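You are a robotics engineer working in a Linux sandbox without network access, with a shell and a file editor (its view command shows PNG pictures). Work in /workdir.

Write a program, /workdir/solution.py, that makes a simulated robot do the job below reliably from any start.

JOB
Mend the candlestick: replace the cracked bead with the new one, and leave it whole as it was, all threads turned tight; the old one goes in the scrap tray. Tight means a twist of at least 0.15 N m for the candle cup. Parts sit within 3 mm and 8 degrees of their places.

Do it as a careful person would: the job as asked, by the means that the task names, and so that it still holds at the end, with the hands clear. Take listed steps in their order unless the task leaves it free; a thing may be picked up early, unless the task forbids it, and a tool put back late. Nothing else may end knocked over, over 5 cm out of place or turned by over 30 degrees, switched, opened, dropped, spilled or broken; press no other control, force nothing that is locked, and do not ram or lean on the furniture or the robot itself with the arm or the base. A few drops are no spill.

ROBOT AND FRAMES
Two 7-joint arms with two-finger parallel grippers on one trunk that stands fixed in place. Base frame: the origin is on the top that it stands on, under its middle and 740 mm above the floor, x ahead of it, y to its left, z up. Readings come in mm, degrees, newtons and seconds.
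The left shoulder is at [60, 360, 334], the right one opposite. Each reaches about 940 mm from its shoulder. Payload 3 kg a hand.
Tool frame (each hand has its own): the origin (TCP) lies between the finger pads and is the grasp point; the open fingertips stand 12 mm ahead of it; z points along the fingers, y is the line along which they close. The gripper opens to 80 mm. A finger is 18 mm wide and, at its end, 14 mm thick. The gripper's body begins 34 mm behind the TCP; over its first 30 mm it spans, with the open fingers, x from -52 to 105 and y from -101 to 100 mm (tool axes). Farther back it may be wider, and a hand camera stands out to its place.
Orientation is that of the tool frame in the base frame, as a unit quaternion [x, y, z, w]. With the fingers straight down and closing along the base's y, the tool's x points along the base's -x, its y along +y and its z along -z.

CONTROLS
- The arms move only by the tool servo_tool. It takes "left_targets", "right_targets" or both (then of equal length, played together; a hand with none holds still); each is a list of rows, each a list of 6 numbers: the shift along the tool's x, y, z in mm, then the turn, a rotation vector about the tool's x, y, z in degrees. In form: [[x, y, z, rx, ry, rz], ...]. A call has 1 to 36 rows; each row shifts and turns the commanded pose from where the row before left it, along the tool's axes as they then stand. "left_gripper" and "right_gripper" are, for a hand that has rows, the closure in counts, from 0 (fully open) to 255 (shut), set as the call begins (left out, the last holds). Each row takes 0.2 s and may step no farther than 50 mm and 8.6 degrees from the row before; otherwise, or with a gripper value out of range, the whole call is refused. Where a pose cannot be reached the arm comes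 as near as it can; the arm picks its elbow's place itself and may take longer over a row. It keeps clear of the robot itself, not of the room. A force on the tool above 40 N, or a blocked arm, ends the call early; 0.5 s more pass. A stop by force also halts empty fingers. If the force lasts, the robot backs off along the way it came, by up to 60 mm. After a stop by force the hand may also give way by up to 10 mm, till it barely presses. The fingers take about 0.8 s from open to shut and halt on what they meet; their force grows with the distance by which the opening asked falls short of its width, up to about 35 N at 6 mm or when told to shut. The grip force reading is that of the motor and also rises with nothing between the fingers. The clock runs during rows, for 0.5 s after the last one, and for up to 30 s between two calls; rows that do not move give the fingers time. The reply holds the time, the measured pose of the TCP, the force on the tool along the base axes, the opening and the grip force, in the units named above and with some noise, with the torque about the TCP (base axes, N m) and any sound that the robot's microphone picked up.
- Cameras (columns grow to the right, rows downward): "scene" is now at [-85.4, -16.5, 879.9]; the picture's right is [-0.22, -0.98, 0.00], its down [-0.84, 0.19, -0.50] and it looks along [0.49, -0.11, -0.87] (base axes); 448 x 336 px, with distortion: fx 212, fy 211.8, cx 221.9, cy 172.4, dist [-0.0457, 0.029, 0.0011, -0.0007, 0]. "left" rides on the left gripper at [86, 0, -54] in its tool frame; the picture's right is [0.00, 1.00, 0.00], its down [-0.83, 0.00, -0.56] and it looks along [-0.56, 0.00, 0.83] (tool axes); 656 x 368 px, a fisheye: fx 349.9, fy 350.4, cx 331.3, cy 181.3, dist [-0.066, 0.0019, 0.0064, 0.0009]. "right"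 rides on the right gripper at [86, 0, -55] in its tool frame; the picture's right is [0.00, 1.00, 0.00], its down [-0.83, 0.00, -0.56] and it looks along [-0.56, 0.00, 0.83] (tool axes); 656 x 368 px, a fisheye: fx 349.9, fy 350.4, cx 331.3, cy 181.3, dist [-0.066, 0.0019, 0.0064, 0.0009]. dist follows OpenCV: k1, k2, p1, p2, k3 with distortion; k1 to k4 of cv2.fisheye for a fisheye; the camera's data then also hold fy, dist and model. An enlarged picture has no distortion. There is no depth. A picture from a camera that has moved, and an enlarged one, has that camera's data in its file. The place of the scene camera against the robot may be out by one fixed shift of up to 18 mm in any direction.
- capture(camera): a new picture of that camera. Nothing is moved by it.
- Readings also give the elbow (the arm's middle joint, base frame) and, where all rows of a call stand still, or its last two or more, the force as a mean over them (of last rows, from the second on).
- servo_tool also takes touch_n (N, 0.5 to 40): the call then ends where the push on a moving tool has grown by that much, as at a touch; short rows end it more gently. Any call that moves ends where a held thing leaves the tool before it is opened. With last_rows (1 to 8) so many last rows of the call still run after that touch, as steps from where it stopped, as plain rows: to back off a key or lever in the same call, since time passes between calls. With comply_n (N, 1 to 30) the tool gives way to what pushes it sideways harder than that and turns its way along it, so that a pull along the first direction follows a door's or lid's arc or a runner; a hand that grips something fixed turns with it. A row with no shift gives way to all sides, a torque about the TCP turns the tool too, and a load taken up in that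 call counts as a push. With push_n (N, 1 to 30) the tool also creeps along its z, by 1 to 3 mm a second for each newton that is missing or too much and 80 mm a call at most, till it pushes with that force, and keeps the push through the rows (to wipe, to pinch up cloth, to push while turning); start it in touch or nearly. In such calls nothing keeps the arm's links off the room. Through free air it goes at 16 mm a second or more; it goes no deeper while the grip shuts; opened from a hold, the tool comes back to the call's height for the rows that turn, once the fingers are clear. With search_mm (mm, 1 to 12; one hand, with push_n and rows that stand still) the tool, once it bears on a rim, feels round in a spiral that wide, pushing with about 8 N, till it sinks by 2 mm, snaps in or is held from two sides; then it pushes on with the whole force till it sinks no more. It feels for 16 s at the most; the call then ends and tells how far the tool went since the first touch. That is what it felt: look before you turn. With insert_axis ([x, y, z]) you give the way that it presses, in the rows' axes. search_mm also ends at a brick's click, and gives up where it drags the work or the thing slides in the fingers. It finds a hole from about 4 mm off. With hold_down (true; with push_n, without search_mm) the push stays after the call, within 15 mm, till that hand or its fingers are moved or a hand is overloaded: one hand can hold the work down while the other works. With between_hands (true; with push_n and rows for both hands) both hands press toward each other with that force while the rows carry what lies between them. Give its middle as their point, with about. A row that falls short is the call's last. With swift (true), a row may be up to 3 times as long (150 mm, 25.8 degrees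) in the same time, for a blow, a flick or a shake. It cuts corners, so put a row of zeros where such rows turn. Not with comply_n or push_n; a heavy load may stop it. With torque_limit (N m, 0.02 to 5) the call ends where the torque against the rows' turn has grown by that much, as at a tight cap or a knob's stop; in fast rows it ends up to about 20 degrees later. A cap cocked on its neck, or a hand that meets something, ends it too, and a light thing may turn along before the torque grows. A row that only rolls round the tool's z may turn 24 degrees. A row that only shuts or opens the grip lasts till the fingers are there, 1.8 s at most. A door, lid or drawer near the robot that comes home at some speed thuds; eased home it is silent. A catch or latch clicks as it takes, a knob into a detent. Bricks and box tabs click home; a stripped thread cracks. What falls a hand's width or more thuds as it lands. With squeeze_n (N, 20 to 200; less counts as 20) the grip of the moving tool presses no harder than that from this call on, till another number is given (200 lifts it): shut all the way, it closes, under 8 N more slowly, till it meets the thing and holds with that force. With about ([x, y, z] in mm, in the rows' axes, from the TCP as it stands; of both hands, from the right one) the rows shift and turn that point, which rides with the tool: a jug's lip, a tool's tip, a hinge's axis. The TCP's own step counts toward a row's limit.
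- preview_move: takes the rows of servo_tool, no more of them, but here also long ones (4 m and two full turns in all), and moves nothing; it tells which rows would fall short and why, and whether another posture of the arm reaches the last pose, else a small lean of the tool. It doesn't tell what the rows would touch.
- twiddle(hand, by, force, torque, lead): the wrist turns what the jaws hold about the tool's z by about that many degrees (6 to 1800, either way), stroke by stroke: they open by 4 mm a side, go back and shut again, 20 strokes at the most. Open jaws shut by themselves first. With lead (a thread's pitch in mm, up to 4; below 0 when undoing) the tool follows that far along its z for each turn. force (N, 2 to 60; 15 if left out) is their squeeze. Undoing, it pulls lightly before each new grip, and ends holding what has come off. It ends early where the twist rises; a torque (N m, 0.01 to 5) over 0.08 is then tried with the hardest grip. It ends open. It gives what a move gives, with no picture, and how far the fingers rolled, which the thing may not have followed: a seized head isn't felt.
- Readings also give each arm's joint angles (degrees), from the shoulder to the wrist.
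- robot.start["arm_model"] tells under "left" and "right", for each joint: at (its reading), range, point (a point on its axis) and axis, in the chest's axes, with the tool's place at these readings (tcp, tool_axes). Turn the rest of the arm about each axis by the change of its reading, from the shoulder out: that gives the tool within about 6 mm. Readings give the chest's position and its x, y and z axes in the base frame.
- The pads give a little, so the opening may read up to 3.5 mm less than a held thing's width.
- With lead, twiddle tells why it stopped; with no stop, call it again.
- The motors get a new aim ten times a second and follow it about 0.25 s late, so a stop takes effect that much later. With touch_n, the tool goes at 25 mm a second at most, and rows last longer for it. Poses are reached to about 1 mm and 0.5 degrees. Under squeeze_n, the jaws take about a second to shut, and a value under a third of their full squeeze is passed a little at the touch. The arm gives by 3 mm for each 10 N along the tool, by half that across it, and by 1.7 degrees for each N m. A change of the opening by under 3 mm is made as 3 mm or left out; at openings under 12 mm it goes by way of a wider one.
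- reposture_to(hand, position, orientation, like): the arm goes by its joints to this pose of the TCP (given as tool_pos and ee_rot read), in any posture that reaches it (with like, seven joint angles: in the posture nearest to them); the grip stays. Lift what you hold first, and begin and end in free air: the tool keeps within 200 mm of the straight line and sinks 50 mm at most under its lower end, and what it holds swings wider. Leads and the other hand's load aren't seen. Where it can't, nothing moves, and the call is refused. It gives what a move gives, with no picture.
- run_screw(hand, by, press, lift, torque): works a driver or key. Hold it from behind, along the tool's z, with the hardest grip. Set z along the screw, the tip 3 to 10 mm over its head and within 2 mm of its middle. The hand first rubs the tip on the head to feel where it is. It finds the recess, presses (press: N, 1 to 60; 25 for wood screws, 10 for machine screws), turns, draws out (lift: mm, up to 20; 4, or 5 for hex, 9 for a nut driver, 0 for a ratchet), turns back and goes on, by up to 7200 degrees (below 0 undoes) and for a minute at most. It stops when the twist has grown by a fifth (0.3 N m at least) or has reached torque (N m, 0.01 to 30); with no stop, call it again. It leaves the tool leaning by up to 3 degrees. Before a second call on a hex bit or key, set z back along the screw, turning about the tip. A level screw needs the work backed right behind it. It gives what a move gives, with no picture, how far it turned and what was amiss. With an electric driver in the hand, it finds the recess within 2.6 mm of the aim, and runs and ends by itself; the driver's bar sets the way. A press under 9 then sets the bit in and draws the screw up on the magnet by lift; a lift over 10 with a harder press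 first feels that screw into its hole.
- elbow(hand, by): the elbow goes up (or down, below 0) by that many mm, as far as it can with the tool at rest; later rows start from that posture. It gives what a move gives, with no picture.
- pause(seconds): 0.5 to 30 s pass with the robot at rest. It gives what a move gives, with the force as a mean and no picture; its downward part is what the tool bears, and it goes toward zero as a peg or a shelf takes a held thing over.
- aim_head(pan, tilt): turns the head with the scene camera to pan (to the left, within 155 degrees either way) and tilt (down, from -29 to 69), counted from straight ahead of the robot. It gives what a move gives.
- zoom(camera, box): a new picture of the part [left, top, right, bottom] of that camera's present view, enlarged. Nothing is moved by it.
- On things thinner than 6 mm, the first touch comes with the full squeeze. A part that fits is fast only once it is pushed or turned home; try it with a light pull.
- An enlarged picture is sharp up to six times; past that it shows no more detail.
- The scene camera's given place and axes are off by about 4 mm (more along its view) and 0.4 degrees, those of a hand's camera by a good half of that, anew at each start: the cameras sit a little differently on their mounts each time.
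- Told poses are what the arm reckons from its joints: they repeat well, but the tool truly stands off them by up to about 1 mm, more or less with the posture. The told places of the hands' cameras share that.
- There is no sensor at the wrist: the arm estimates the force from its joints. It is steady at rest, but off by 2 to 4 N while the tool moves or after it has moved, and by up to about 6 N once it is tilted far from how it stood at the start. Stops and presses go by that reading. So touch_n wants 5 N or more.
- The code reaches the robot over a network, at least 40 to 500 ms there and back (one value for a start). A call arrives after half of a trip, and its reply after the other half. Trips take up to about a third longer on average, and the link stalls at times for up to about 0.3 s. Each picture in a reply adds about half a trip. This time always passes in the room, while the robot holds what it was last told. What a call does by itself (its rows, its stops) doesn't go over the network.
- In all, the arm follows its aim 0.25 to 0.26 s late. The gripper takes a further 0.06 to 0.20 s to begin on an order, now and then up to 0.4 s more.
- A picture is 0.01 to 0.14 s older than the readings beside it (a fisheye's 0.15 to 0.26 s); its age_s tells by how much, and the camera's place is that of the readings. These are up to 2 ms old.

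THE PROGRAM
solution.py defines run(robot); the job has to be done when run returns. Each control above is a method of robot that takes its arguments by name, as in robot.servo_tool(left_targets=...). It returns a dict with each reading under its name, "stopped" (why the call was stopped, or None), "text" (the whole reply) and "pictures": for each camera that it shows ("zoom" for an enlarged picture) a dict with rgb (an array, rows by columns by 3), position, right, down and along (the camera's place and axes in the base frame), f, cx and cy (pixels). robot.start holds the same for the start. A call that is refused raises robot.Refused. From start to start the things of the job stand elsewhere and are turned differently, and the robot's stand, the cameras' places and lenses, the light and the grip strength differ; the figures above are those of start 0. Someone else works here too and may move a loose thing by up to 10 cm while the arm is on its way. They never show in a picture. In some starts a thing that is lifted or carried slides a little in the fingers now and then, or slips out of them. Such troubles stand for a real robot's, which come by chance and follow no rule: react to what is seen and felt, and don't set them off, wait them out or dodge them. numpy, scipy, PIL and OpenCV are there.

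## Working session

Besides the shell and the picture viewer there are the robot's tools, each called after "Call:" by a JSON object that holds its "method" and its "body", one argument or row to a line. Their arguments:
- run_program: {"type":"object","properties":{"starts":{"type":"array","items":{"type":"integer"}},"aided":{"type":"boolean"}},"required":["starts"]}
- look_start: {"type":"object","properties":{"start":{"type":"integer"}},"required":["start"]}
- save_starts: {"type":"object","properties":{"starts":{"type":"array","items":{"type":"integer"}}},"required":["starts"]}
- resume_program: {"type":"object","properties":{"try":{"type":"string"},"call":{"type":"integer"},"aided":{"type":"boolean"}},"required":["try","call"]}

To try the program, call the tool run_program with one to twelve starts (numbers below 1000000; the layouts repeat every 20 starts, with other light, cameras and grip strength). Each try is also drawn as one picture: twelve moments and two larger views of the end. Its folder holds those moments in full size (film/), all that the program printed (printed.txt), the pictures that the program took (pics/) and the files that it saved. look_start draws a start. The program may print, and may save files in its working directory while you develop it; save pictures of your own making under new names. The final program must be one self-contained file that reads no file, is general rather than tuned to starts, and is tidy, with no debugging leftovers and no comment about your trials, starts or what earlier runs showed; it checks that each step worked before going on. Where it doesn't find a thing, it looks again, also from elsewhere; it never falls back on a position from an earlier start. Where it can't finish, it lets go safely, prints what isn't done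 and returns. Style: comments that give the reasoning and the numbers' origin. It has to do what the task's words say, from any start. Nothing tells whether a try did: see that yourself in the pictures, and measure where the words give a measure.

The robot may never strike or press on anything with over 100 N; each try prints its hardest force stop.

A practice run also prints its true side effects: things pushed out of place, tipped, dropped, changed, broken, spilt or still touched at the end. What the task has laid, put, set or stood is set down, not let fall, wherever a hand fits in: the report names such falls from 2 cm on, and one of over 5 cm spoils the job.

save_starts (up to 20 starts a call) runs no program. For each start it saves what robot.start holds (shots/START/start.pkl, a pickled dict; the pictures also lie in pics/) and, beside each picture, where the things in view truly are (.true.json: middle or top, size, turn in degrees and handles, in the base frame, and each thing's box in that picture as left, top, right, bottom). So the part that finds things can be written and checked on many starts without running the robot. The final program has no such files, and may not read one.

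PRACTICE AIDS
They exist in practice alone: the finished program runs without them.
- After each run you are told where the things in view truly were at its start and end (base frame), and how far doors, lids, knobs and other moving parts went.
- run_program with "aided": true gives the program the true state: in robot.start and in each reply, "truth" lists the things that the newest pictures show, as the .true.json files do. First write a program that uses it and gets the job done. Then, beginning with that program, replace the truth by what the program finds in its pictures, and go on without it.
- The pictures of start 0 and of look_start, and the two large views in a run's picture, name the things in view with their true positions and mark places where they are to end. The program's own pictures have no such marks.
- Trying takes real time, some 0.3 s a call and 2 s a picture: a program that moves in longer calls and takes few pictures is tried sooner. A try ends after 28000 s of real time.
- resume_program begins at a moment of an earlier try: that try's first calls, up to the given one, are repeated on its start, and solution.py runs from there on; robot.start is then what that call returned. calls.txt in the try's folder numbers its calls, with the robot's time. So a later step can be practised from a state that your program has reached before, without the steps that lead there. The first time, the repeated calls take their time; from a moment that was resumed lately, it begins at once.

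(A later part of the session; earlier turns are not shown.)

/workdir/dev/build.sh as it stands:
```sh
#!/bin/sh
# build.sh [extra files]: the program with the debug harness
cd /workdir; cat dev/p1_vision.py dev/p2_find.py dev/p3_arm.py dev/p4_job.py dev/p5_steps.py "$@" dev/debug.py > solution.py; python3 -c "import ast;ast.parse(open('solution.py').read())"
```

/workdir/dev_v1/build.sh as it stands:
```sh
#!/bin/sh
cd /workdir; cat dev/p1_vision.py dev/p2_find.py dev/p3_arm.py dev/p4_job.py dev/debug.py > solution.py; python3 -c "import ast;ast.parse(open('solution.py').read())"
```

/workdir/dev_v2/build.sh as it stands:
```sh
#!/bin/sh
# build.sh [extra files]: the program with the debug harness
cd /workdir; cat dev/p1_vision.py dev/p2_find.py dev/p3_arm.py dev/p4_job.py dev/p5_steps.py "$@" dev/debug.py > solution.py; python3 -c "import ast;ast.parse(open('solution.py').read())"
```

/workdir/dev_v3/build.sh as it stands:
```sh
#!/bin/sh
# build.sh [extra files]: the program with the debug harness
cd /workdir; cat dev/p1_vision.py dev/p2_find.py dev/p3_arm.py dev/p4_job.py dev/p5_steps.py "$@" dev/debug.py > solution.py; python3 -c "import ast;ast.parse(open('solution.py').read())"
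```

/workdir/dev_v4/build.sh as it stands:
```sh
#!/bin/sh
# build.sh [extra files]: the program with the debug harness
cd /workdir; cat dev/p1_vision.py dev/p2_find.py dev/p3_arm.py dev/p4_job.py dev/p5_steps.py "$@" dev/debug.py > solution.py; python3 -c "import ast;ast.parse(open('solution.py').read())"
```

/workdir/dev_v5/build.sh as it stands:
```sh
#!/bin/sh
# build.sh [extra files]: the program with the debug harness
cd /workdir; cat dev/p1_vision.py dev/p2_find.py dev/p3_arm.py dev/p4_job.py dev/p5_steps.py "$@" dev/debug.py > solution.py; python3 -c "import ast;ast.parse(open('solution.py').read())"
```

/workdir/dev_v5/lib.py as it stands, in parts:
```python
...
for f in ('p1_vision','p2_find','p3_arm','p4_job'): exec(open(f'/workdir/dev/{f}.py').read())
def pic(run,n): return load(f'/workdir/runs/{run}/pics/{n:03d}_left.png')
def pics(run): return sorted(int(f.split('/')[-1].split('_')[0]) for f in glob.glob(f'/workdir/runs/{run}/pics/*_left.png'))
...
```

Call:
{"method": "run_program", "body": {
  "starts": [102,103,107,109,115,113],
  "aided": true
}}

```text
start 102: the program ran to its end; ended at 178 s after 163 calls; force stops 0; side effects: none; picture: runs/022_start102/film.png
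truly, at the start (base frame, mm): candlestick foot middle [222.0, -39.0, 70.0], turned 61.0 degrees; large teal bead middle [222.0, -39.0, 41.0], turned 61.0 degrees; large cream bead middle [222.0, -39.0, 66.0], turned 61.0 degrees; new bead middle [341.0, -234.0, 20.0], turned 58.0 degrees; large yellow bead middle [222.0, -39.0, 118.0], turned 61.0 degrees; candle cup middle [222.0, -39.0, 149.0], turned 61.0 degrees; cracked bead middle [222.0, -39.0, 90.0], turned 61.0 degrees; scrap top [239.0, 191.0, 4.0], turned 66.0 degrees; spares tray middle [341.0, -234.0, 11.0], turned 58.0 degrees
truly, at the end (base frame, mm): candlestick foot middle [222.0, -39.0, 70.0], turned 61.0 degrees; large teal bead middle [222.0, -39.0, 41.0], turned 61.0 degrees; large cream bead middle [222.0, -39.0, 66.0], turned 61.0 degrees; new bead middle [321.0, 58.0, 16.0], turned 63.0 degrees; large yellow bead middle [222.0, -39.0, 118.0], turned 61.0 degrees; candle cup middle [222.0, -39.0, 149.0], turned 61.0 degrees; cracked bead middle [222.0, -39.0, 90.0], turned 61.0 degrees; scrap top [239.0, 191.0, 4.0], turned 66.0 degrees; spares tray middle [340.0, -228.0, 11.0], turned 58.0 degrees; scrap tray middle [239.0, 191.0, 11.0], turned 66.0 degrees
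The candlestick is mended.
cpu 4.8

start 103: the program ran to its end; ended at 174 s after 157 calls; force stops 0; side effects: none; picture: runs/022_start103/film.png
truly, at the start (base frame, mm): candlestick foot middle [231.0, -49.0, 70.0], turned 119.0 degrees; large teal bead middle [231.0, -49.0, 41.0], turned 119.0 degrees; large cream bead middle [231.0, -49.0, 66.0], turned 119.0 degrees; new bead middle [323.0, -297.0, 20.0], turned 97.0 degrees; candle cup middle [231.0, -49.0, 149.0], turned 119.0 degrees; cracked bead middle [231.0, -49.0, 90.0], turned 119.0 degrees; scrap top [289.0, 270.0, 4.0], turned 124.0 degrees; scrap tray middle [289.0, 270.0, 11.0], turned 124.0 degrees; spares tray middle [323.0, -297.0, 11.0], turned 97.0 degrees
truly, at the end (base frame, mm): candlestick foot middle [231.0, -49.0, 70.0], turned 119.0 degrees; large teal bead middle [231.0, -49.0, 41.0], turned 119.0 degrees; large cream bead middle [231.0, -49.0, 66.0], turned 119.0 degrees; new bead middle [350.0, 19.0, 16.0], turned 109.0 degrees; large yellow bead middle [231.0, -49.0, 118.0], turned 119.0 degrees; candle cup middle [231.0, -49.0, 149.0], turned 119.0 degrees; cracked bead middle [231.0, -49.0, 90.0], turned 119.0 degrees; scrap top [289.0, 270.0, 4.0], turned 124.0 degrees; scrap tray middle [289.0, 270.0, 11.0], turned 124.0 degrees; spares tray middle [323.0, -297.0, 11.0], turned 97.0 degrees
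The candlestick is mended.
cpu 4.6

start 107: the program ran to its end; ended at 189 s after 162 calls; force stops 0; side effects: none; picture: runs/022_start107/film.png
truly, at the start (base frame, mm): candlestick foot middle [285.0, -95.0, 70.0], turned 131.0 degrees; large teal bead middle [285.0, -95.0, 41.0], turned 131.0 degrees; large cream bead middle [285.0, -95.0, 66.0], turned 131.0 degrees; new bead middle [374.0, -309.0, 20.0], turned 100.0 degrees; large yellow bead middle [285.0, -95.0, 118.0], turned 131.0 degrees; candle cup middle [285.0, -95.0, 149.0], turned 131.0 degrees; cracked bead middle [285.0, -95.0, 90.0], turned 131.0 degrees; scrap top [278.0, 153.0, 4.0], turned 79.0 degrees; spares tray middle [374.0, -309.0, 11.0], turned 100.0 degrees
truly, at the end (base frame, mm): candlestick foot middle [285.0, -95.0, 70.0], turned 131.0 degrees; large teal bead middle [285.0, -95.0, 41.0], turned 131.0 degrees; large cream bead middle [285.0, -95.0, 66.0], turned 131.0 degrees; new bead middle [379.0, 1.0, 16.0], turned -103.0 degrees; large yellow bead middle [285.0, -95.0, 118.0], turned 131.0 degrees; candle cup middle [285.0, -95.0, 149.0], turned 131.0 degrees; cracked bead middle [285.0, -95.0, 90.0], turned 131.0 degrees; scrap top [278.0, 153.0, 4.0], turned 79.0 degrees; scrap tray middle [278.0, 153.0, 11.0], turned 79.0 degrees; spares tray middle [373.0, -312.0, 11.0], turned 100.0 degrees
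The candlestick is mended.
cpu 5.5

start 109: the program crashed; ended at 142 s after 103 calls; force stops 0; side effects: none; picture: runs/022_start109/film.png
truly, at the start (base frame, mm): candlestick foot middle [334.0, -56.0, 70.0], turned 89.0 degrees; large teal bead middle [334.0, -56.0, 41.0], turned 89.0 degrees; large cream bead middle [334.0, -56.0, 66.0], turned 89.0 degrees; new bead middle [296.0, -361.0, 20.0], turned 105.0 degrees; large yellow bead middle [334.0, -56.0, 118.0], turned 89.0 degrees; candle cup middle [334.0, -56.0, 149.0], turned 89.0 degrees; cracked bead middle [334.0, -56.0, 90.0], turned 89.0 degrees; scrap top [296.0, 120.0, 4.0], turned 90.0 degrees; scrap tray middle [296.0, 120.0, 11.0], turned 90.0 degrees; spares tray middle [296.0, -361.0, 11.0], turned 105.0 degrees
truly, at the end (base frame, mm): candlestick foot middle [334.0, -56.0, 70.0], turned 89.0 degrees; large teal bead middle [334.0, -56.0, 41.0], turned 89.0 degrees; large cream bead middle [334.0, -56.0, 66.0], turned 89.0 degrees; new bead middle [308.0, -370.0, 20.0], turned 85.0 degrees; large yellow bead middle [334.0, -56.0, 118.0], turned 89.0 degrees; candle cup middle [334.0, -56.0, 149.0], turned 89.0 degrees; cracked bead middle [334.0, -56.0, 90.0], turned 89.0 degrees; scrap top [296.0, 120.0, 4.0], turned 90.0 degrees; scrap tray middle [296.0, 120.0, 11.0], turned 90.0 degrees
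Traceback (most recent call last):
  File "solution.py", line 1444, in run
    _run(_Spy(robot))
    ~~~~^^^^^^^^^^^^^
  File "solution.py", line 1367, in run
    job.mend()
    ~~~~~~~~^^
  File "solution.py", line 1393, in _corner
    self.rise(); self.see_held(self.look()); log("PICKED after", tries, self.spares, [(x["centre"], x["yaw"]) for x in _LAST["truth"] if x["name"] == "spares tray"])
    ~~~~~~~~~^^
  File "solution.py", line 685, in rise
    self.checked(self.arm.move((at_height(self.arm.position, height), self.arm.rotation), pace=pace))
    ~~~~~~~~~~~~^^^^^^^^^^^^^^^^^^^^^^^^^^^^^^^^^^^^^^^^^^^^^^^^^^^^^^^^^^^^^^^^^^^^^^^^^^^^^^^^^^^^^
  File "solution.py", line 655, in checked
    raise Setback(f"the {self.held.part.name} slipped from the fingers")
<run_path>.Setback: the new bead slipped from the fingers

start 115: the program ran to its end; ended at 180 s after 155 calls; force stops 0; side effects: none; picture: runs/022_start115/film.png
truly, at the start (base frame, mm): candlestick foot middle [316.0, -81.0, 70.0], turned 149.0 degrees; large teal bead middle [316.0, -81.0, 41.0], turned 149.0 degrees; large cream bead middle [316.0, -81.0, 66.0], turned 149.0 degrees; new bead middle [333.0, -360.0, 20.0], turned 112.0 degrees; large yellow bead middle [316.0, -81.0, 118.0], turned 149.0 degrees; candle cup middle [316.0, -81.0, 149.0], turned 149.0 degrees; cracked bead middle [316.0, -81.0, 90.0], turned 149.0 degrees; scrap top [396.0, 120.0, 4.0], turned 108.0 degrees; scrap tray middle [396.0, 120.0, 11.0], turned 108.0 degrees; spares tray middle [333.0, -360.0, 11.0], turned 112.0 degrees
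truly, at the end (base frame, mm): candlestick foot middle [316.0, -81.0, 70.0], turned 149.0 degrees; large teal bead middle [316.0, -81.0, 41.0], turned 149.0 degrees; large cream bead middle [316.0, -81.0, 66.0], turned 149.0 degrees; new bead middle [202.0, -7.0, 16.0], turned 148.0 degrees; large yellow bead middle [316.0, -81.0, 118.0], turned 149.0 degrees; candle cup middle [316.0, -81.0, 149.0], turned 149.0 degrees; cracked bead middle [316.0, -81.0, 90.0], turned 149.0 degrees; scrap top [396.0, 120.0, 4.0], turned 108.0 degrees; scrap tray middle [396.0, 120.0, 11.0], turned 108.0 degrees
The candlestick is mended.
cpu 4.5

start 113: the program ran to its end; ended at 197 s after 160 calls; force stops 0; side effects: none; picture: runs/022_start113/film.png
truly, at the start (base frame, mm): candlestick foot middle [354.0, -145.0, 70.0], turned 76.0 degrees; large teal bead middle [354.0, -145.0, 41.0], turned 76.0 degrees; large cream bead middle [354.0, -145.0, 66.0], turned 76.0 degrees; new bead middle [351.0, -331.0, 20.0], turned 118.0 degrees; large yellow bead middle [354.0, -145.0, 118.0], turned 76.0 degrees; candle cup middle [354.0, -145.0, 149.0], turned 76.0 degrees; cracked bead middle [354.0, -145.0, 90.0], turned 76.0 degrees; scrap top [339.0, 192.0, 4.0], turned 72.0 degrees; spares tray middle [351.0, -331.0, 11.0], turned 118.0 degrees; scrap tray middle [339.0, 192.0, 11.0], turned 72.0 degrees
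truly, at the end (base frame, mm): candlestick foot middle [354.0, -145.0, 70.0], turned 76.0 degrees; large teal bead middle [354.0, -145.0, 41.0], turned 76.0 degrees; large cream bead middle [354.0, -145.0, 66.0], turned 76.0 degrees; new bead middle [237.0, -69.0, 16.0], turned 90.0 degrees; large yellow bead middle [354.0, -145.0, 118.0], turned 76.0 degrees; candle cup middle [354.0, -145.0, 149.0], turned 76.0 degrees; cracked bead middle [354.0, -145.0, 90.0], turned 76.0 degrees; scrap top [339.0, 192.0, 4.0], turned 72.0 degrees; scrap tray middle [339.0, 192.0, 11.0], turned 72.0 degrees; spares tray middle [351.0, -331.0, 11.0], turned 118.0 degrees
The candlestick is mended.
cpu 4.6
```

```bash
cd /workdir; for s in 102 107 109 115 113; do echo == $s; grep "coaxed\|SETBACK\|STAGE\|PICKED\|clasp\|!!" runs/022_start$s/log.txt | sed 's/||.*N\[/ N[/' | cut -c1-190; done; tail -12 runs/022_start109/log.txt | sed 's/||.*N\[/ N[/' | cut -c1-220
```

```text
== 102
29 26.5 clasp 35.80  N[341,-232,20]y46t1
31 28.5 PICKED after 0 [[341.32 -233.95 0.00] 57.76] [[[341.00 -234.00 11.00] 58.00]]  N[340,-232,189]y46
31 28.5 STAGE corner [345.67 -283.89 0.00] [[341.00 -234.00 0.00] 58.00] [[341.32 -233.95 0.00] 57.76]  N[340,-232,189]y46
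43 43.2 SETBACK Setback("stopped in row 10 (left hand): the force on the tool changed by as much as was asked; the commanded pose now lies on the row's line, as far along as the tool got")  
61 63.6 clasp 38.00  N[336,-222,20]y47
63 65.5 PICKED after 1 [[340.55 -227.14 0.00] 57.82] [[[340.00 -228.00 11.00] 58.00]]  N[336,-223,189]y47
63 65.5 STAGE corner [375.56 -209.40 0.00] [[340.00 -228.00 0.00] 58.00] [[340.55 -227.14 0.00] 57.82]  N[336,-223,189]y47
76 81.0 coaxed [375.81 -209.64 19.92] [342.20 -228.20 19.32]  N[345,-228,20]y51
90 95.1 clasp 35.60  N[345,-228,20]y47
92 97.0 PICKED after 1 [[340.40 -226.80 0.00] 57.94] [[[340.00 -228.00 11.00] 58.00]]  N[345,-228,190]y47
92 97.0 STAGE corner [345.15 -278.58 0.00] [[340.00 -228.00 0.00] 58.00] [[340.40 -226.80 0.00] 57.94]  N[345,-228,190]y47
105 114.3 coaxed [345.73 -278.96 19.94] [337.10 -226.70 20.34]  N[342,-230,20]y31
119 128.2 clasp 35.50  N[342,-229,20]y33
121 130.1 PICKED after 1 [[341.04 -226.27 0.00] 58.34] [[[340.00 -228.00 11.00] 58.00]]  N[341,-230,192]y33
121 130.1 STAGE corner [382.30 -208.37 0.00] [[340.00 -228.00 0.00] 58.00] [[341.04 -226.27 0.00] 58.34]  N[341,-230,192]y33
134 147.4 coaxed [383.10 -208.27 19.93] [342.30 -231.20 20.13]  N[348,-234,20]y52
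148 160.8 clasp 35.60  N[348,-235,20]y48
150 162.7 PICKED after 1 [[340.13 -226.97 0.00] 57.56] [[[340.00 -228.00 11.00] 58.00]]  N[348,-235,188]y48
== 107
28 28.4 clasp 35.60  N[374,-308,20]y109
30 30.4 PICKED after 0 [[374.09 -310.28 0.00] 99.97] [[[374.00 -309.00 11.00] 100.00]]  N[373,-309,190]y109
30 30.4 STAGE corner [345.33 -275.50 0.00] [[374.00 -309.00 0.00] 100.00] [[374.09 -310.28 0.00] 99.97]  N[373,-309,190]y109
43 48.3 coaxed [342.02 -275.83 19.96] [370.40 -311.50 20.36]  N[369,-308,20]y106
57 62.1 clasp 35.30  N[368,-307,20]y107
59 64.1 PICKED after 1 [[373.82 -309.86 0.00] 99.84] [[[374.00 -309.00 11.00] 100.00]]  N[368,-308,189]y107
59 64.1 STAGE corner [405.18 -340.38 0.00] [[374.00 -309.00 0.00] 100.00] [[373.82 -309.86 0.00] 99.84]  N[368,-308,189]y107
72 82.6 coaxed [405.87 -344.02 19.97] [376.30 -309.10 20.27]  N[382,-308,20]y154
86 97.1 clasp 35.30  N[382,-308,20]y153
88 99.0 PICKED after 1 [[373.71 -309.99 0.00] 100.13] [[[374.00 -309.00 11.00] 100.00]]  N[383,-307,190]y153
88 99.0 STAGE corner [387.73 -269.97 0.00] [[374.00 -309.00 0.00] 100.00] [[373.71 -309.99 0.00] 100.13]  N[383,-307,190]y153
104 118.6 coaxed [381.67 -279.77 21.69] [371.40 -311.00 21.59]  N[372,-307,22]y134t37
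121 137.9 clasp 35.60  N[372,-307,22]y133t36
123 139.8 PICKED after 1 [[372.67 -312.42 0.00] 99.96] [[[373.00 -311.00 11.00] 100.00]]  N[373,-307,192]y133t36
123 139.8 STAGE corner [350.23 -348.61 0.00] [[373.00 -311.00 0.00] 100.00] [[372.67 -312.42 0.00] 99.96]  N[373,-307,192]y133t36
136 158.4 coaxed [349.99 -344.49 19.96] [373.46 -313.70 19.74]  N[374,-318,20]y-156
147 170.5 clasp 37.00  N[374,-318,20]y-156
149 172.5 PICKED after 1 [[372.39 -312.31 0.00] 100.00] [[[373.00 -312.00 11.00] 100.00]]  N[375,-319,191]y-156
== 109
31 40.3 clasp 37.40  N[296,-361,20]y106
33 42.5 PICKED after 0 [[296.13 -361.01 0.00] 105.45] [[[296.00 -361.00 11.00] 105.00]]  N[295,-361,184]y107
33 42.5 STAGE corner [311.62 -318.58 0.00] [[296.00 -361.00 0.00] 105.00] [[296.13 -361.01 0.00] 105.45]  N[295,-361,184]y107
46 62.9 coaxed [312.41 -318.56 19.95] [293.40 -360.50 20.45]  N[294,-357,20]y105
60 81.8 clasp 38.30  N[294,-358,20]y104
62 84.1 PICKED after 1 [[296.20 -361.55 0.00] 105.45] [[[296.00 -361.00 11.00] 105.00]]  N[294,-359,189]y104
62 84.1 STAGE corner [284.91 -400.06 0.00] [[296.00 -361.00 0.00] 105.00] [[296.20 -361.55 0.00] 105.45]  N[294,-359,189]y104
85 115.3 coaxed [289.14 -405.56 19.94] [309.63 -368.77 20.72]  N[308,-373,20]y78
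99 133.9 clasp 37.00  N[308,-373,20]y78
100 136.1 !! servo_tool [heard: thud stopped in row 7 (left hand): the held thing left the tool; the commanded pose is now the measured one] [58.50 53.00 21.90 60.80 -18.40 69.20 52.20]  N[3
== 115
26 26.4 clasp 38.20  N[334,-359,20]y112
28 28.4 PICKED after 0 [[333.94 -361.00 0.00] 111.66] [[[333.00 -360.00 11.00] 112.00]]  N[333,-359,190]y112
28 28.4 STAGE corner [295.94 -331.41 0.00] [[333.00 -360.00 0.00] 112.00] [[333.94 -361.00 0.00] 111.66]  N[333,-359,190]y112
41 47.2 coaxed [298.53 -330.80 19.94] [333.00 -360.10 20.24]  N[331,-357,20]y117
55 62.5 clasp 37.90  N[330,-357,20]y117
57 64.6 PICKED after 1 [[333.62 -360.14 0.00] 111.79] [[[333.00 -360.00 11.00] 112.00]]  N[330,-358,191]y117
57 64.6 STAGE corner [295.92 -339.25 0.00] [[333.00 -360.00 0.00] 112.00] [[333.62 -360.14 0.00] 111.79]  N[330,-358,191]y117
70 80.4 coaxed [298.60 -341.16 19.94] [333.93 -358.69 19.52]  N[330,-357,20]y125
84 95.6 clasp 35.70  N[331,-356,20]y131t2
86 97.6 PICKED after 1 [[333.52 -358.82 0.00] 111.75] [[[333.00 -360.00 11.00] 112.00]]  N[330,-354,190]y131t2
86 97.6 STAGE corner [347.66 -311.21 0.00] [[333.00 -360.00 0.00] 112.00] [[333.52 -358.82 0.00] 111.75]  N[330,-354,190]y131t2
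99 115.7 coaxed [347.14 -307.74 19.94] [341.00 -360.90 20.24]  N[345,-358,20]y143
111 128.3 clasp 37.80  N[345,-358,20]y143t1
113 130.3 PICKED after 1 [[333.78 -360.26 0.00] 111.46] [[[333.00 -360.00 11.00] 112.00]]  N[346,-357,191]y143t1
113 130.3 STAGE corner [338.81 -315.06 0.00] [[333.00 -360.00 0.00] 112.00] [[333.78 -360.26 0.00] 111.46]  N[346,-357,191]y143t1
126 146.4 coaxed [340.22 -314.41 19.94] [334.20 -360.60 19.64]  N[331,-356,20]y150
140 161.0 clasp 35.50  N[331,-356,20]y149
142 163.0 PICKED after 1 [[333.39 -360.39 0.00] 111.28] [[[333.00 -360.00 11.00] 112.00]]  N[331,-356,190]y149
== 113
27 28.9 clasp 38.00  N[351,-331,20]y118
29 31.0 PICKED after 0 [[352.05 -330.72 0.00] 117.68] [[[351.00 -331.00 11.00] 118.00]]  N[351,-331,190]y118t2
29 31.0 STAGE corner [350.81 -376.57 0.00] [[351.00 -331.00 0.00] 118.00] [[352.05 -330.72 0.00] 117.68]  N[351,-331,190]y118t2
44 50.3 coaxed [353.58 -379.27 19.95] [359.62 -331.64 20.87]  N[365,-341,20]y88
58 66.7 clasp 38.20  N[366,-339,20]y88t1
60 68.8 PICKED after 1 [[351.59 -330.71 0.00] 117.77] [[[351.00 -331.00 11.00] 118.00]]  N[366,-340,190]y88t1
60 68.8 STAGE corner [357.63 -290.86 0.00] [[351.00 -331.00 0.00] 118.00] [[351.59 -330.71 0.00] 117.77]  N[366,-340,190]y88t1
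73 85.4 coaxed [358.30 -290.94 19.93] [354.60 -331.00 19.83]  N[359,-328,20]y103
87 100.9 clasp 35.40  N[358,-328,20]y106t1
89 103.0 PICKED after 1 [[351.69 -330.62 0.00] 117.81] [[[351.00 -331.00 11.00] 118.00]]  N[358,-327,190]y106t1
89 103.0 STAGE corner [390.22 -349.50 0.00] [[351.00 -331.00 0.00] 118.00] [[351.69 -330.62 0.00] 117.81]  N[358,-327,190]y106t1
102 124.5 coaxed [397.46 -353.67 19.95] [349.55 -336.52 20.13]  N[351,-344,20]y92
116 140.6 clasp 35.60  N[350,-344,20]y91
118 142.6 PICKED after 1 [[351.45 -330.43 0.00] 118.34] [[[351.00 -331.00 11.00] 118.00]]  N[350,-344,189]y91
118 142.6 STAGE corner [342.76 -371.31 0.00] [[351.00 -331.00 0.00] 118.00] [[351.45 -330.43 0.00] 118.34]  N[350,-344,189]y91
131 161.9 coaxed [343.34 -370.64 19.96] [350.37 -329.98 19.64]  N[356,-336,20]y100
145 178.1 clasp 35.60  N[356,-336,20]y92t1
147 180.1 PICKED after 1 [[350.78 -330.57 0.00] 117.64] [[[351.00 -331.00 11.00] 118.00]]  N[356,-337,189]y92t1
81 96.7 veto : row 15, 16 (row 15: the arm is stretched; short by 9.0 mm and 0.0 degrees; another posture of the arm   N[290,-405,20]y78
82 96.7 plan [289.14 -405.56 37.00] 16.32 45.00 15.00 [60.20 61.90 29.50 46.60 -26.40 76.50 -157.00]  N[290,-405,20]y78
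85 115.3 coaxed [289.14 -405.56 19.94] [309.63 -368.77 20.72]  N[308,-373,20]y78
88 118.8 plan [309.63 -368.77 195.00] 35.86 45.00 -0.00 [60.60 43.70 16.80 78.60 -28.30 51.30 59.60]  N[308,-373,20]y78
90 120.7 trays [[312.13 112.64 0.00] 89.54] [[295.25 -361.52 0.00] 105.35]  N[308,-373,20]y78
90 120.7 sight new bead [307.17 -372.74 19.93] [0.00 0.00 1.00] 1.00 [1.00]  N[308,-373,20]y78
91 120.7 plan [307.17 -372.74 19.93] 25.28 45.00 -0.00 [58.60 52.40 21.10 61.40 -17.80 69.20 52.30]  N[308,-373,20]y78
93 123.5 pick new bead [307.69 -372.94 18.93] [0.00 0.00 1.00] 1.00  N[308,-373,20]y78
95 128.1 pick new bead [307.57 -372.92 19.34] [0.00 0.00 1.00] 0.53  N[308,-373,20]y78
99 133.9 clasp 37.00  N[308,-373,20]y78
100 136.1 !! servo_tool [heard: thud stopped in row 7 (left hand): the held thing left the tool; the commanded pose is now the measured one] [58.50 53.00 21.90 60.80 -18.40 69.20 52.20]  N[308,-370,20]y85
102 137.7 plan [420.00 0.00 300.00] 47.99 45.00 -0.00 [58.50 53.00 21.90 60.70 -18.40 69.20 52.20]  N[308,-370,20]y85
```

```bash
cd /workdir; sed 's/||.*N\[/ N[/' runs/022_start102/log.txt | cut -c1-200 | awk '$1>=31 && $1<=61' | grep -v veto; sed -n '32,44p' runs/022_start102/calls.txt; ls runs/022_start102/pics/*_left.png | sed 's/.*\///;s/_left.png//' | tr '\n' ' '
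```

```text
31 28.5 held new bead [[0.17 0.51 4.04] [-0.13 0.21] 0.77] [[-0.83 0.59 4.93] [-0.13 0.21] 0.83]  N[340,-232,189]y46
31 28.5 PICKED after 0 [[341.32 -233.95 0.00] 57.76] [[[341.00 -234.00 11.00] 58.00]]  N[340,-232,189]y46
31 28.5 STAGE corner [345.67 -283.89 0.00] [[341.00 -234.00 0.00] 58.00] [[341.32 -233.95 0.00] 57.76]  N[340,-232,189]y46
32 28.5 plan [345.67 -283.89 57.00] 47.99 -180.00 -0.00 [53.00 27.60 13.00 101.70 -7.40 51.70 -175.70]  N[340,-232,189]y46
37 35.7 plan [345.67 -283.89 195.00] 48.00 -180.00 -0.00 [55.20 36.20 13.50 87.70 -9.30 57.30 -174.80]  N[345,-284,20]y46
39 36.7 trays [[240.21 180.44 0.00] 66.51] [[341.58 -232.73 0.00] 237.77]  N[345,-284,20]y46
39 36.7 sight new bead [345.68 -282.57 19.94] [0.00 0.00 1.00] 1.00 [1.00]  N[345,-284,20]y46
40 36.7 plan [345.68 -282.57 19.94] -307.91 -150.00 -0.00 [55.20 36.20 13.50 87.60 -9.30 57.30 -174.80]  N[345,-284,20]y46
41 36.7 plan [345.68 -282.57 37.00] 44.58 -105.00 -0.00 [55.20 36.20 13.50 87.60 -9.30 57.30 -174.80]  N[345,-284,20]y46
43 43.2 SETBACK Setback("stopped in row 10 (left hand): the force on the tool changed by as much as was asked; the commanded pose now lies on the row's line, as far along as the tool got")  N[336,-222
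47 48.6 plan [222.14 -37.10 195.00] 30.20 -150.00 -0.00 [65.30 35.40 0.90 87.90 -0.60 56.80 -104.70]  N[336,-222,20]y47
49 50.8 on_rod cup [-0.10 -0.20 148.41] 0.75  N[336,-222,20]y47
50 50.8 plan [345.68 -282.57 195.00] 48.00 -150.00 -0.00 [58.40 -7.10 9.60 149.90 2.20 37.00 -151.70]  N[336,-222,20]y47
52 53.1 trays [[240.21 180.44 0.00] 66.51] [[340.55 -227.14 0.00] 57.82]  N[336,-222,20]y47
52 53.1 sight new bead [336.25 -221.75 19.93] [0.00 0.00 1.00] 1.00 [1.00]  N[336,-222,20]y47
53 53.1 plan [336.25 -221.75 19.93] 48.00 -150.00 -0.00 [60.70 35.10 6.60 88.60 -4.80 56.50 -147.30]  N[336,-222,20]y47
55 55.3 pick new bead [335.18 -220.67 18.48] [0.00 0.00 1.00] 1.00  N[336,-222,20]y47
57 59.1 pick new bead [335.54 -220.99 19.42] [0.00 0.00 1.00] 0.64  N[336,-222,20]y47
61 63.6 clasp 38.00  N[336,-222,20]y47
32 28.7 s preview_move
33 30.8 s servo_tool
34 32.8 s servo_tool
35 33.7 s servo_tool
36 35.7 s servo_tool
37 35.7 s preview_move
38 36.7 s servo_tool
39 36.7 s capture
40 37.0 s preview_move
41 37.1 s preview_move
42 40.5 s servo_tool
43 43.2 s servo_tool
44 44.1 s servo_tool
000 007 010 014 016 019 021 024 028 031 035 045 057 060 064 066 073 083 094 098 100 107 117 129 132 135 141 151 162 165 168 174 178 185 
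```

```bash
cd /workdir; sh dev/build.sh; cp -r dev dev_v6
```

```text
(no output)
```

Call:
{"method": "run_program", "body": {
  "starts": [120,121,122,123,124,125,126,127,128,129,130,131],
  "aided": true
}}

```text
start 120: the program ran to its end; ended at 502 s after 376 calls; force stops 0; side effects: none; picture: runs/023_start120/film.png
truly, at the start (base frame, mm): candlestick foot middle [407.0, -84.0, 70.0], turned 126.0 degrees; large teal bead middle [407.0, -84.0, 41.0], turned 126.0 degrees; large cream bead middle [407.0, -84.0, 66.0], turned 126.0 degrees; new bead middle [300.0, -305.0, 20.0], turned 119.0 degrees; large yellow bead middle [407.0, -84.0, 118.0], turned 126.0 degrees; candle cup middle [407.0, -84.0, 149.0], turned 126.0 degrees; cracked bead middle [407.0, -84.0, 90.0], turned 126.0 degrees; scrap top [413.0, 116.0, 4.0], turned 129.0 degrees; spares tray middle [300.0, -305.0, 11.0], turned 119.0 degrees; scrap tray middle [413.0, 116.0, 11.0], turned 129.0 degrees
truly, at the end (base frame, mm): candlestick foot middle [406.0, -84.0, 70.0], turned 120.0 degrees; large teal bead middle [406.0, -84.0, 41.0], turned 120.0 degrees; large cream bead middle [406.0, -84.0, 66.0], turned 119.0 degrees; new bead middle [407.0, -84.0, 90.0], turned 132.0 degrees; large yellow bead middle [407.0, -84.0, 118.0], turned 52.0 degrees; candle cup middle [406.0, -84.0, 149.0], turned 23.0 degrees; cracked bead middle [417.0, 116.0, 20.0], turned 142.0 degrees; scrap top [413.0, 115.0, 4.0], turned 129.0 degrees; scrap tray middle [413.0, 115.0, 11.0], turned 129.0 degrees; spares tray middle [300.0, -305.0, 11.0], turned 119.0 degrees
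The candlestick is mended.
cpu 6.3

start 121: the program ran to its end; ended at 545 s after 387 calls; force stops 0; side effects: none; picture: runs/023_start121/film.png
truly, at the start (base frame, mm): candlestick foot middle [257.0, -63.0, 70.0], turned 81.0 degrees; large teal bead middle [257.0, -63.0, 41.0], turned 81.0 degrees; large cream bead middle [257.0, -63.0, 66.0], turned 81.0 degrees; new bead middle [301.0, -309.0, 20.0], turned 109.0 degrees; large yellow bead middle [257.0, -63.0, 118.0], turned 81.0 degrees; candle cup middle [257.0, -63.0, 149.0], turned 81.0 degrees; cracked bead middle [257.0, -63.0, 90.0], turned 81.0 degrees; scrap top [290.0, 125.0, 4.0], turned 65.0 degrees; spares tray middle [301.0, -309.0, 11.0], turned 109.0 degrees; scrap tray middle [290.0, 125.0, 11.0], turned 65.0 degrees
truly, at the end (base frame, mm): candlestick foot middle [254.0, -59.0, 70.0], turned 76.0 degrees; large teal bead middle [255.0, -59.0, 41.0], turned 76.0 degrees; large cream bead middle [255.0, -59.0, 66.0], turned 75.0 degrees; new bead middle [255.0, -59.0, 90.0], turned 109.0 degrees; large yellow bead middle [254.0, -60.0, 118.0], turned 70.0 degrees; candle cup middle [254.0, -59.0, 149.0], turned 9.0 degrees; cracked bead middle [294.0, 122.0, 20.0], turned 39.0 degrees; scrap top [290.0, 125.0, 4.0], turned 65.0 degrees; scrap tray middle [290.0, 125.0, 11.0], turned 65.0 degrees; spares tray middle [301.0, -309.0, 11.0], turned 109.0 degrees
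The candlestick is mended.
cpu 6.5

start 122: the program ran to its end; ended at 423 s after 390 calls; force stops 1, the hardest at 40 N; side effects: none; picture: runs/023_start122/film.png
truly, at the start (base frame, mm): candlestick foot middle [222.0, -39.0, 70.0], turned 61.0 degrees; large teal bead middle [222.0, -39.0, 41.0], turned 61.0 degrees; new bead middle [341.0, -234.0, 20.0], turned 58.0 degrees; candle cup middle [222.0, -39.0, 149.0], turned 61.0 degrees; cracked bead middle [222.0, -39.0, 90.0], turned 61.0 degrees; scrap top [239.0, 191.0, 4.0], turned 66.0 degrees; spares tray middle [341.0, -234.0, 11.0], turned 58.0 degrees; scrap tray middle [239.0, 191.0, 11.0], turned 66.0 degrees
truly, at the end (base frame, mm): candlestick foot middle [219.0, -33.0, 70.0], turned 46.0 degrees; large teal bead middle [219.0, -33.0, 41.0], turned 46.0 degrees; large cream bead middle [219.0, -33.0, 66.0], turned 45.0 degrees; new bead middle [219.0, -33.0, 90.0], turned 36.0 degrees; large yellow bead middle [219.0, -33.0, 118.0], turned 44.0 degrees; candle cup middle [219.0, -33.0, 149.0], turned 104.0 degrees; cracked bead middle [242.0, 189.0, 20.0], turned -4.0 degrees; scrap top [239.0, 192.0, 4.0], turned 66.0 degrees; spares tray middle [341.0, -234.0, 11.0], turned 58.0 degrees; scrap tray middle [239.0, 192.0, 11.0], turned 66.0 degrees
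The candlestick is mended.
cpu 6.0

start 123: the program ran to its end; ended at 409 s after 361 calls; force stops 0; side effects: none; picture: runs/023_start123/film.png
truly, at the start (base frame, mm): candlestick foot middle [231.0, -49.0, 70.0], turned 119.0 degrees; large teal bead middle [231.0, -49.0, 41.0], turned 119.0 degrees; new bead middle [323.0, -297.0, 20.0], turned 97.0 degrees; candle cup middle [231.0, -49.0, 149.0], turned 119.0 degrees; cracked bead middle [231.0, -49.0, 90.0], turned 119.0 degrees; scrap top [289.0, 270.0, 4.0], turned 124.0 degrees; spares tray middle [323.0, -297.0, 11.0], turned 97.0 degrees
truly, at the end (base frame, mm): candlestick foot middle [229.0, -49.0, 70.0], turned 117.0 degrees; large teal bead middle [229.0, -49.0, 41.0], turned 117.0 degrees; large cream bead middle [229.0, -49.0, 66.0], turned 117.0 degrees; new bead middle [229.0, -49.0, 90.0], turned 100.0 degrees; large yellow bead middle [229.0, -49.0, 118.0], turned 102.0 degrees; candle cup middle [229.0, -49.0, 149.0], turned 121.0 degrees; cracked bead middle [295.0, 269.0, 20.0], turned 119.0 degrees; scrap top [289.0, 271.0, 4.0], turned 124.0 degrees; scrap tray middle [289.0, 271.0, 11.0], turned 124.0 degrees; spares tray middle [323.0, -297.0, 11.0], turned 97.0 degrees
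The candlestick is mended.
cpu 5.9

start 124: the program ran to its end; ended at 514 s after 396 calls; force stops 0; side effects: none; picture: runs/023_start124/film.png
truly, at the start (base frame, mm): candlestick foot middle [282.0, -28.0, 70.0], turned 87.0 degrees; large teal bead middle [282.0, -28.0, 41.0], turned 87.0 degrees; large cream bead middle [282.0, -28.0, 66.0], turned 87.0 degrees; new bead middle [256.0, -348.0, 20.0], turned 68.0 degrees; large yellow bead middle [282.0, -28.0, 118.0], turned 87.0 degrees; candle cup middle [282.0, -28.0, 149.0], turned 87.0 degrees; cracked bead middle [282.0, -28.0, 90.0], turned 87.0 degrees; scrap top [225.0, 179.0, 4.0], turned 91.0 degrees; spares tray middle [256.0, -348.0, 11.0], turned 68.0 degrees
truly, at the end (base frame, mm): candlestick foot middle [279.0, -23.0, 70.0], turned 87.0 degrees; large teal bead middle [278.0, -23.0, 41.0], turned 86.0 degrees; large cream bead middle [278.0, -23.0, 66.0], turned 86.0 degrees; new bead middle [279.0, -23.0, 90.0], turned 80.0 degrees; large yellow bead middle [278.0, -23.0, 118.0], turned 78.0 degrees; candle cup middle [279.0, -23.0, 149.0], turned 113.0 degrees; cracked bead middle [229.0, 175.0, 20.0], turned 34.0 degrees; scrap top [225.0, 179.0, 4.0], turned 91.0 degrees; scrap tray middle [225.0, 179.0, 11.0], turned 91.0 degrees
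Setback: the yellow bead is not where it lay
The candlestick is mended.
cpu 6.6

start 125: the program ran to its end; ended at 662 s after 409 calls; force stops 0; side effects: none; picture: runs/023_start125/film.png
truly, at the start (base frame, mm): candlestick foot middle [224.0, -85.0, 70.0], turned 90.0 degrees; large teal bead middle [224.0, -85.0, 41.0], turned 90.0 degrees; large cream bead middle [224.0, -85.0, 66.0], turned 90.0 degrees; new bead middle [322.0, -327.0, 20.0], turned 82.0 degrees; large yellow bead middle [224.0, -85.0, 118.0], turned 90.0 degrees; candle cup middle [224.0, -85.0, 149.0], turned 90.0 degrees; cracked bead middle [224.0, -85.0, 90.0], turned 90.0 degrees; scrap top [361.0, 142.0, 4.0], turned 102.0 degrees; spares tray middle [322.0, -327.0, 11.0], turned 82.0 degrees; scrap tray middle [361.0, 142.0, 11.0], turned 102.0 degrees
truly, at the end (base frame, mm): candlestick foot middle [224.0, -82.0, 70.0], turned 88.0 degrees; large teal bead middle [224.0, -83.0, 41.0], turned 87.0 degrees; large cream bead middle [224.0, -83.0, 66.0], turned 87.0 degrees; new bead middle [224.0, -83.0, 90.0], turned 76.0 degrees; large yellow bead middle [224.0, -83.0, 118.0], turned 100.0 degrees; candle cup middle [224.0, -82.0, 149.0], turned -30.0 degrees; cracked bead middle [366.0, 144.0, 20.0], turned 138.0 degrees; scrap top [361.0, 142.0, 4.0], turned 102.0 degrees; scrap tray middle [361.0, 142.0, 11.0], turned 102.0 degrees
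Setback: stopped in row 7 (left hand): the arm was blocked (forearm on something outside); the commanded pose is now the measured one
Setback: stopped in row 7 (left hand): the arm was blocked (forearm on something outside); the commanded pose is now the measured one
Setback: stopped in row 8 (left hand): the arm was blocked (forearm on something outside); the commanded pose is now the measured one
Stopped, since too much has gone wrong. Not done: the last check.
cpu 6.1

start 126: the program ran to its end; ended at 432 s after 389 calls; force stops 0; side effects: none; picture: runs/023_start126/film.png
truly, at the start (base frame, mm): candlestick foot middle [209.0, -52.0, 70.0], turned 115.0 degrees; large teal bead middle [209.0, -52.0, 41.0], turned 115.0 degrees; new bead middle [237.0, -235.0, 20.0], turned 108.0 degrees; candle cup middle [209.0, -52.0, 149.0], turned 115.0 degrees; cracked bead middle [209.0, -52.0, 90.0], turned 115.0 degrees; scrap top [230.0, 224.0, 4.0], turned 58.0 degrees; spares tray middle [237.0, -235.0, 11.0], turned 108.0 degrees
truly, at the end (base frame, mm): candlestick foot middle [209.0, -43.0, 70.0], turned 112.0 degrees; large teal bead middle [209.0, -43.0, 41.0], turned 112.0 degrees; large cream bead middle [209.0, -43.0, 66.0], turned 112.0 degrees; new bead middle [209.0, -42.0, 90.0], turned 107.0 degrees; large yellow bead middle [209.0, -43.0, 118.0], turned 112.0 degrees; candle cup middle [209.0, -43.0, 149.0], turned 18.0 degrees; cracked bead middle [230.0, 224.0, 20.0], turned 73.0 degrees; scrap top [230.0, 224.0, 4.0], turned 58.0 degrees; scrap tray middle [230.0, 224.0, 11.0], turned 58.0 degrees; spares tray middle [237.0, -235.0, 11.0], turned 108.0 degrees
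The candlestick is mended.
cpu 6.9

start 127: the program ran to its end; ended at 619 s after 393 calls; force stops 0; side effects: none; picture: runs/023_start127/film.png
truly, at the start (base frame, mm): candlestick foot middle [285.0, -96.0, 70.0], turned 131.0 degrees; large teal bead middle [285.0, -96.0, 41.0], turned 131.0 degrees; large cream bead middle [285.0, -96.0, 66.0], turned 131.0 degrees; new bead middle [374.0, -309.0, 20.0], turned 100.0 degrees; large yellow bead middle [285.0, -96.0, 118.0], turned 131.0 degrees; candle cup middle [285.0, -96.0, 149.0], turned 131.0 degrees; cracked bead middle [285.0, -96.0, 90.0], turned 131.0 degrees; scrap top [278.0, 153.0, 4.0], turned 79.0 degrees; spares tray middle [374.0, -309.0, 11.0], turned 100.0 degrees
truly, at the end (base frame, mm): candlestick foot middle [279.0, -96.0, 70.0], turned 131.0 degrees; large teal bead middle [279.0, -96.0, 41.0], turned 131.0 degrees; large cream bead middle [280.0, -95.0, 66.0], turned 139.0 degrees; new bead middle [279.0, -95.0, 90.0], turned 98.0 degrees; large yellow bead middle [279.0, -95.0, 118.0], turned 136.0 degrees; candle cup middle [279.0, -96.0, 149.0], turned 80.0 degrees; cracked bead middle [280.0, 152.0, 20.0], turned 100.0 degrees; scrap top [278.0, 153.0, 4.0], turned 79.0 degrees; scrap tray middle [278.0, 153.0, 11.0], turned 79.0 degrees; spares tray middle [374.0, -309.0, 11.0], turned 100.0 degrees
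The candlestick is mended.
cpu 6.4

start 128: the program ran to its end; ended at 560 s after 375 calls; force stops 0; side effects: none; picture: runs/023_start128/film.png
truly, at the start (base frame, mm): candlestick foot middle [243.0, -130.0, 70.0], turned 102.0 degrees; large teal bead middle [243.0, -130.0, 41.0], turned 102.0 degrees; large cream bead middle [243.0, -130.0, 66.0], turned 102.0 degrees; new bead middle [352.0, -317.0, 20.0], turned 105.0 degrees; candle cup middle [243.0, -130.0, 149.0], turned 102.0 degrees; cracked bead middle [243.0, -130.0, 90.0], turned 102.0 degrees; scrap top [348.0, 145.0, 4.0], turned 58.0 degrees; spares tray middle [352.0, -317.0, 11.0], turned 105.0 degrees; scrap tray middle [348.0, 145.0, 11.0], turned 58.0 degrees
truly, at the end (base frame, mm): candlestick foot middle [247.0, -130.0, 70.0], turned 99.0 degrees; large teal bead middle [247.0, -130.0, 41.0], turned 99.0 degrees; large cream bead middle [247.0, -130.0, 66.0], turned 98.0 degrees; new bead middle [247.0, -130.0, 90.0], turned 98.0 degrees; large yellow bead middle [247.0, -130.0, 118.0], turned 97.0 degrees; candle cup middle [247.0, -130.0, 149.0], turned -11.0 degrees; cracked bead middle [354.0, 145.0, 20.0], turned 90.0 degrees; scrap top [348.0, 144.0, 4.0], turned 58.0 degrees; scrap tray middle [348.0, 144.0, 11.0], turned 58.0 degrees; spares tray middle [352.0, -317.0, 11.0], turned 105.0 degrees
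The candlestick is mended.
cpu 6.1

start 129: the program ran to its end; ended at 459 s after 383 calls; force stops 0; side effects: none; picture: runs/023_start129/film.png
truly, at the start (base frame, mm): candlestick foot middle [334.0, -56.0, 70.0], turned 89.0 degrees; large teal bead middle [334.0, -56.0, 41.0], turned 89.0 degrees; large cream bead middle [334.0, -56.0, 66.0], turned 89.0 degrees; new bead middle [296.0, -361.0, 20.0], turned 106.0 degrees; large yellow bead middle [334.0, -56.0, 118.0], turned 89.0 degrees; candle cup middle [334.0, -56.0, 149.0], turned 89.0 degrees; cracked bead middle [334.0, -56.0, 90.0], turned 89.0 degrees; scrap top [296.0, 120.0, 4.0], turned 90.0 degrees; spares tray middle [296.0, -361.0, 11.0], turned 106.0 degrees; scrap tray middle [296.0, 120.0, 11.0], turned 90.0 degrees
truly, at the end (base frame, mm): candlestick foot middle [335.0, -51.0, 70.0], turned 83.0 degrees; large teal bead middle [335.0, -52.0, 41.0], turned 83.0 degrees; large cream bead middle [336.0, -52.0, 66.0], turned 83.0 degrees; new bead middle [335.0, -51.0, 90.0], turned 113.0 degrees; large yellow bead middle [335.0, -52.0, 118.0], turned 83.0 degrees; candle cup middle [335.0, -51.0, 149.0], turned -17.0 degrees; cracked bead middle [299.0, 120.0, 20.0], turned 67.0 degrees; scrap top [296.0, 120.0, 4.0], turned 90.0 degrees; scrap tray middle [296.0, 120.0, 11.0], turned 90.0 degrees
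The candlestick is mended.
cpu 6.1

start 130: the program ran to its end; ended at 467 s after 423 calls; force stops 0; side effects: none; picture: runs/023_start130/film.png
truly, at the start (base frame, mm): candlestick foot middle [193.0, -4.0, 70.0], turned 77.0 degrees; large teal bead middle [193.0, -4.0, 41.0], turned 77.0 degrees; new bead middle [309.0, -300.0, 20.0], turned 98.0 degrees; candle cup middle [193.0, -4.0, 149.0], turned 77.0 degrees; scrap top [333.0, 180.0, 4.0], turned 65.0 degrees; scrap tray middle [333.0, 180.0, 11.0], turned 65.0 degrees
truly, at the end (base frame, mm): candlestick foot middle [194.0, -5.0, 70.0], turned 73.0 degrees; large teal bead middle [194.0, -5.0, 41.0], turned 73.0 degrees; large cream bead middle [193.0, -6.0, 66.0], turned 76.0 degrees; new bead middle [194.0, -5.0, 90.0], turned 91.0 degrees; large yellow bead middle [194.0, -6.0, 118.0], turned 82.0 degrees; candle cup middle [194.0, -5.0, 149.0], turned -83.0 degrees; cracked bead middle [338.0, 180.0, 20.0], turned 62.0 degrees; scrap top [333.0, 180.0, 4.0], turned 65.0 degrees; scrap tray middle [333.0, 180.0, 11.0], turned 65.0 degrees; spares tray middle [309.0, -300.0, 11.0], turned 98.0 degrees
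Setback: the cup is not where it lay
The candlestick is mended.
cpu 6.5

start 131: the program ran to its end; ended at 500 s after 385 calls; force stops 0; side effects: none; picture: runs/023_start131/film.png
truly, at the start (base frame, mm): candlestick foot middle [384.0, -109.0, 70.0], turned 76.0 degrees; large teal bead middle [384.0, -109.0, 41.0], turned 76.0 degrees; large cream bead middle [384.0, -109.0, 66.0], turned 76.0 degrees; new bead middle [312.0, -283.0, 20.0], turned 93.0 degrees; large yellow bead middle [384.0, -109.0, 118.0], turned 76.0 degrees; candle cup middle [384.0, -109.0, 149.0], turned 76.0 degrees; cracked bead middle [384.0, -109.0, 90.0], turned 76.0 degrees; scrap top [317.0, 203.0, 4.0], turned 85.0 degrees; spares tray middle [312.0, -283.0, 11.0], turned 93.0 degrees; scrap tray middle [317.0, 203.0, 11.0], turned 85.0 degrees
truly, at the end (base frame, mm): candlestick foot middle [389.0, -108.0, 70.0], turned 74.0 degrees; large teal bead middle [389.0, -108.0, 41.0], turned 74.0 degrees; large cream bead middle [389.0, -108.0, 66.0], turned 73.0 degrees; new bead middle [390.0, -108.0, 90.0], turned 101.0 degrees; large yellow bead middle [390.0, -109.0, 118.0], turned -3.0 degrees; candle cup middle [389.0, -108.0, 149.0], turned 28.0 degrees; cracked bead middle [323.0, 204.0, 20.0], turned 87.0 degrees; scrap top [317.0, 204.0, 4.0], turned 85.0 degrees; scrap tray middle [317.0, 204.0, 11.0], turned 85.0 degrees; spares tray middle [312.0, -283.0, 11.0], turned 93.0 degrees
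The candlestick is mended.
cpu 6.3
```

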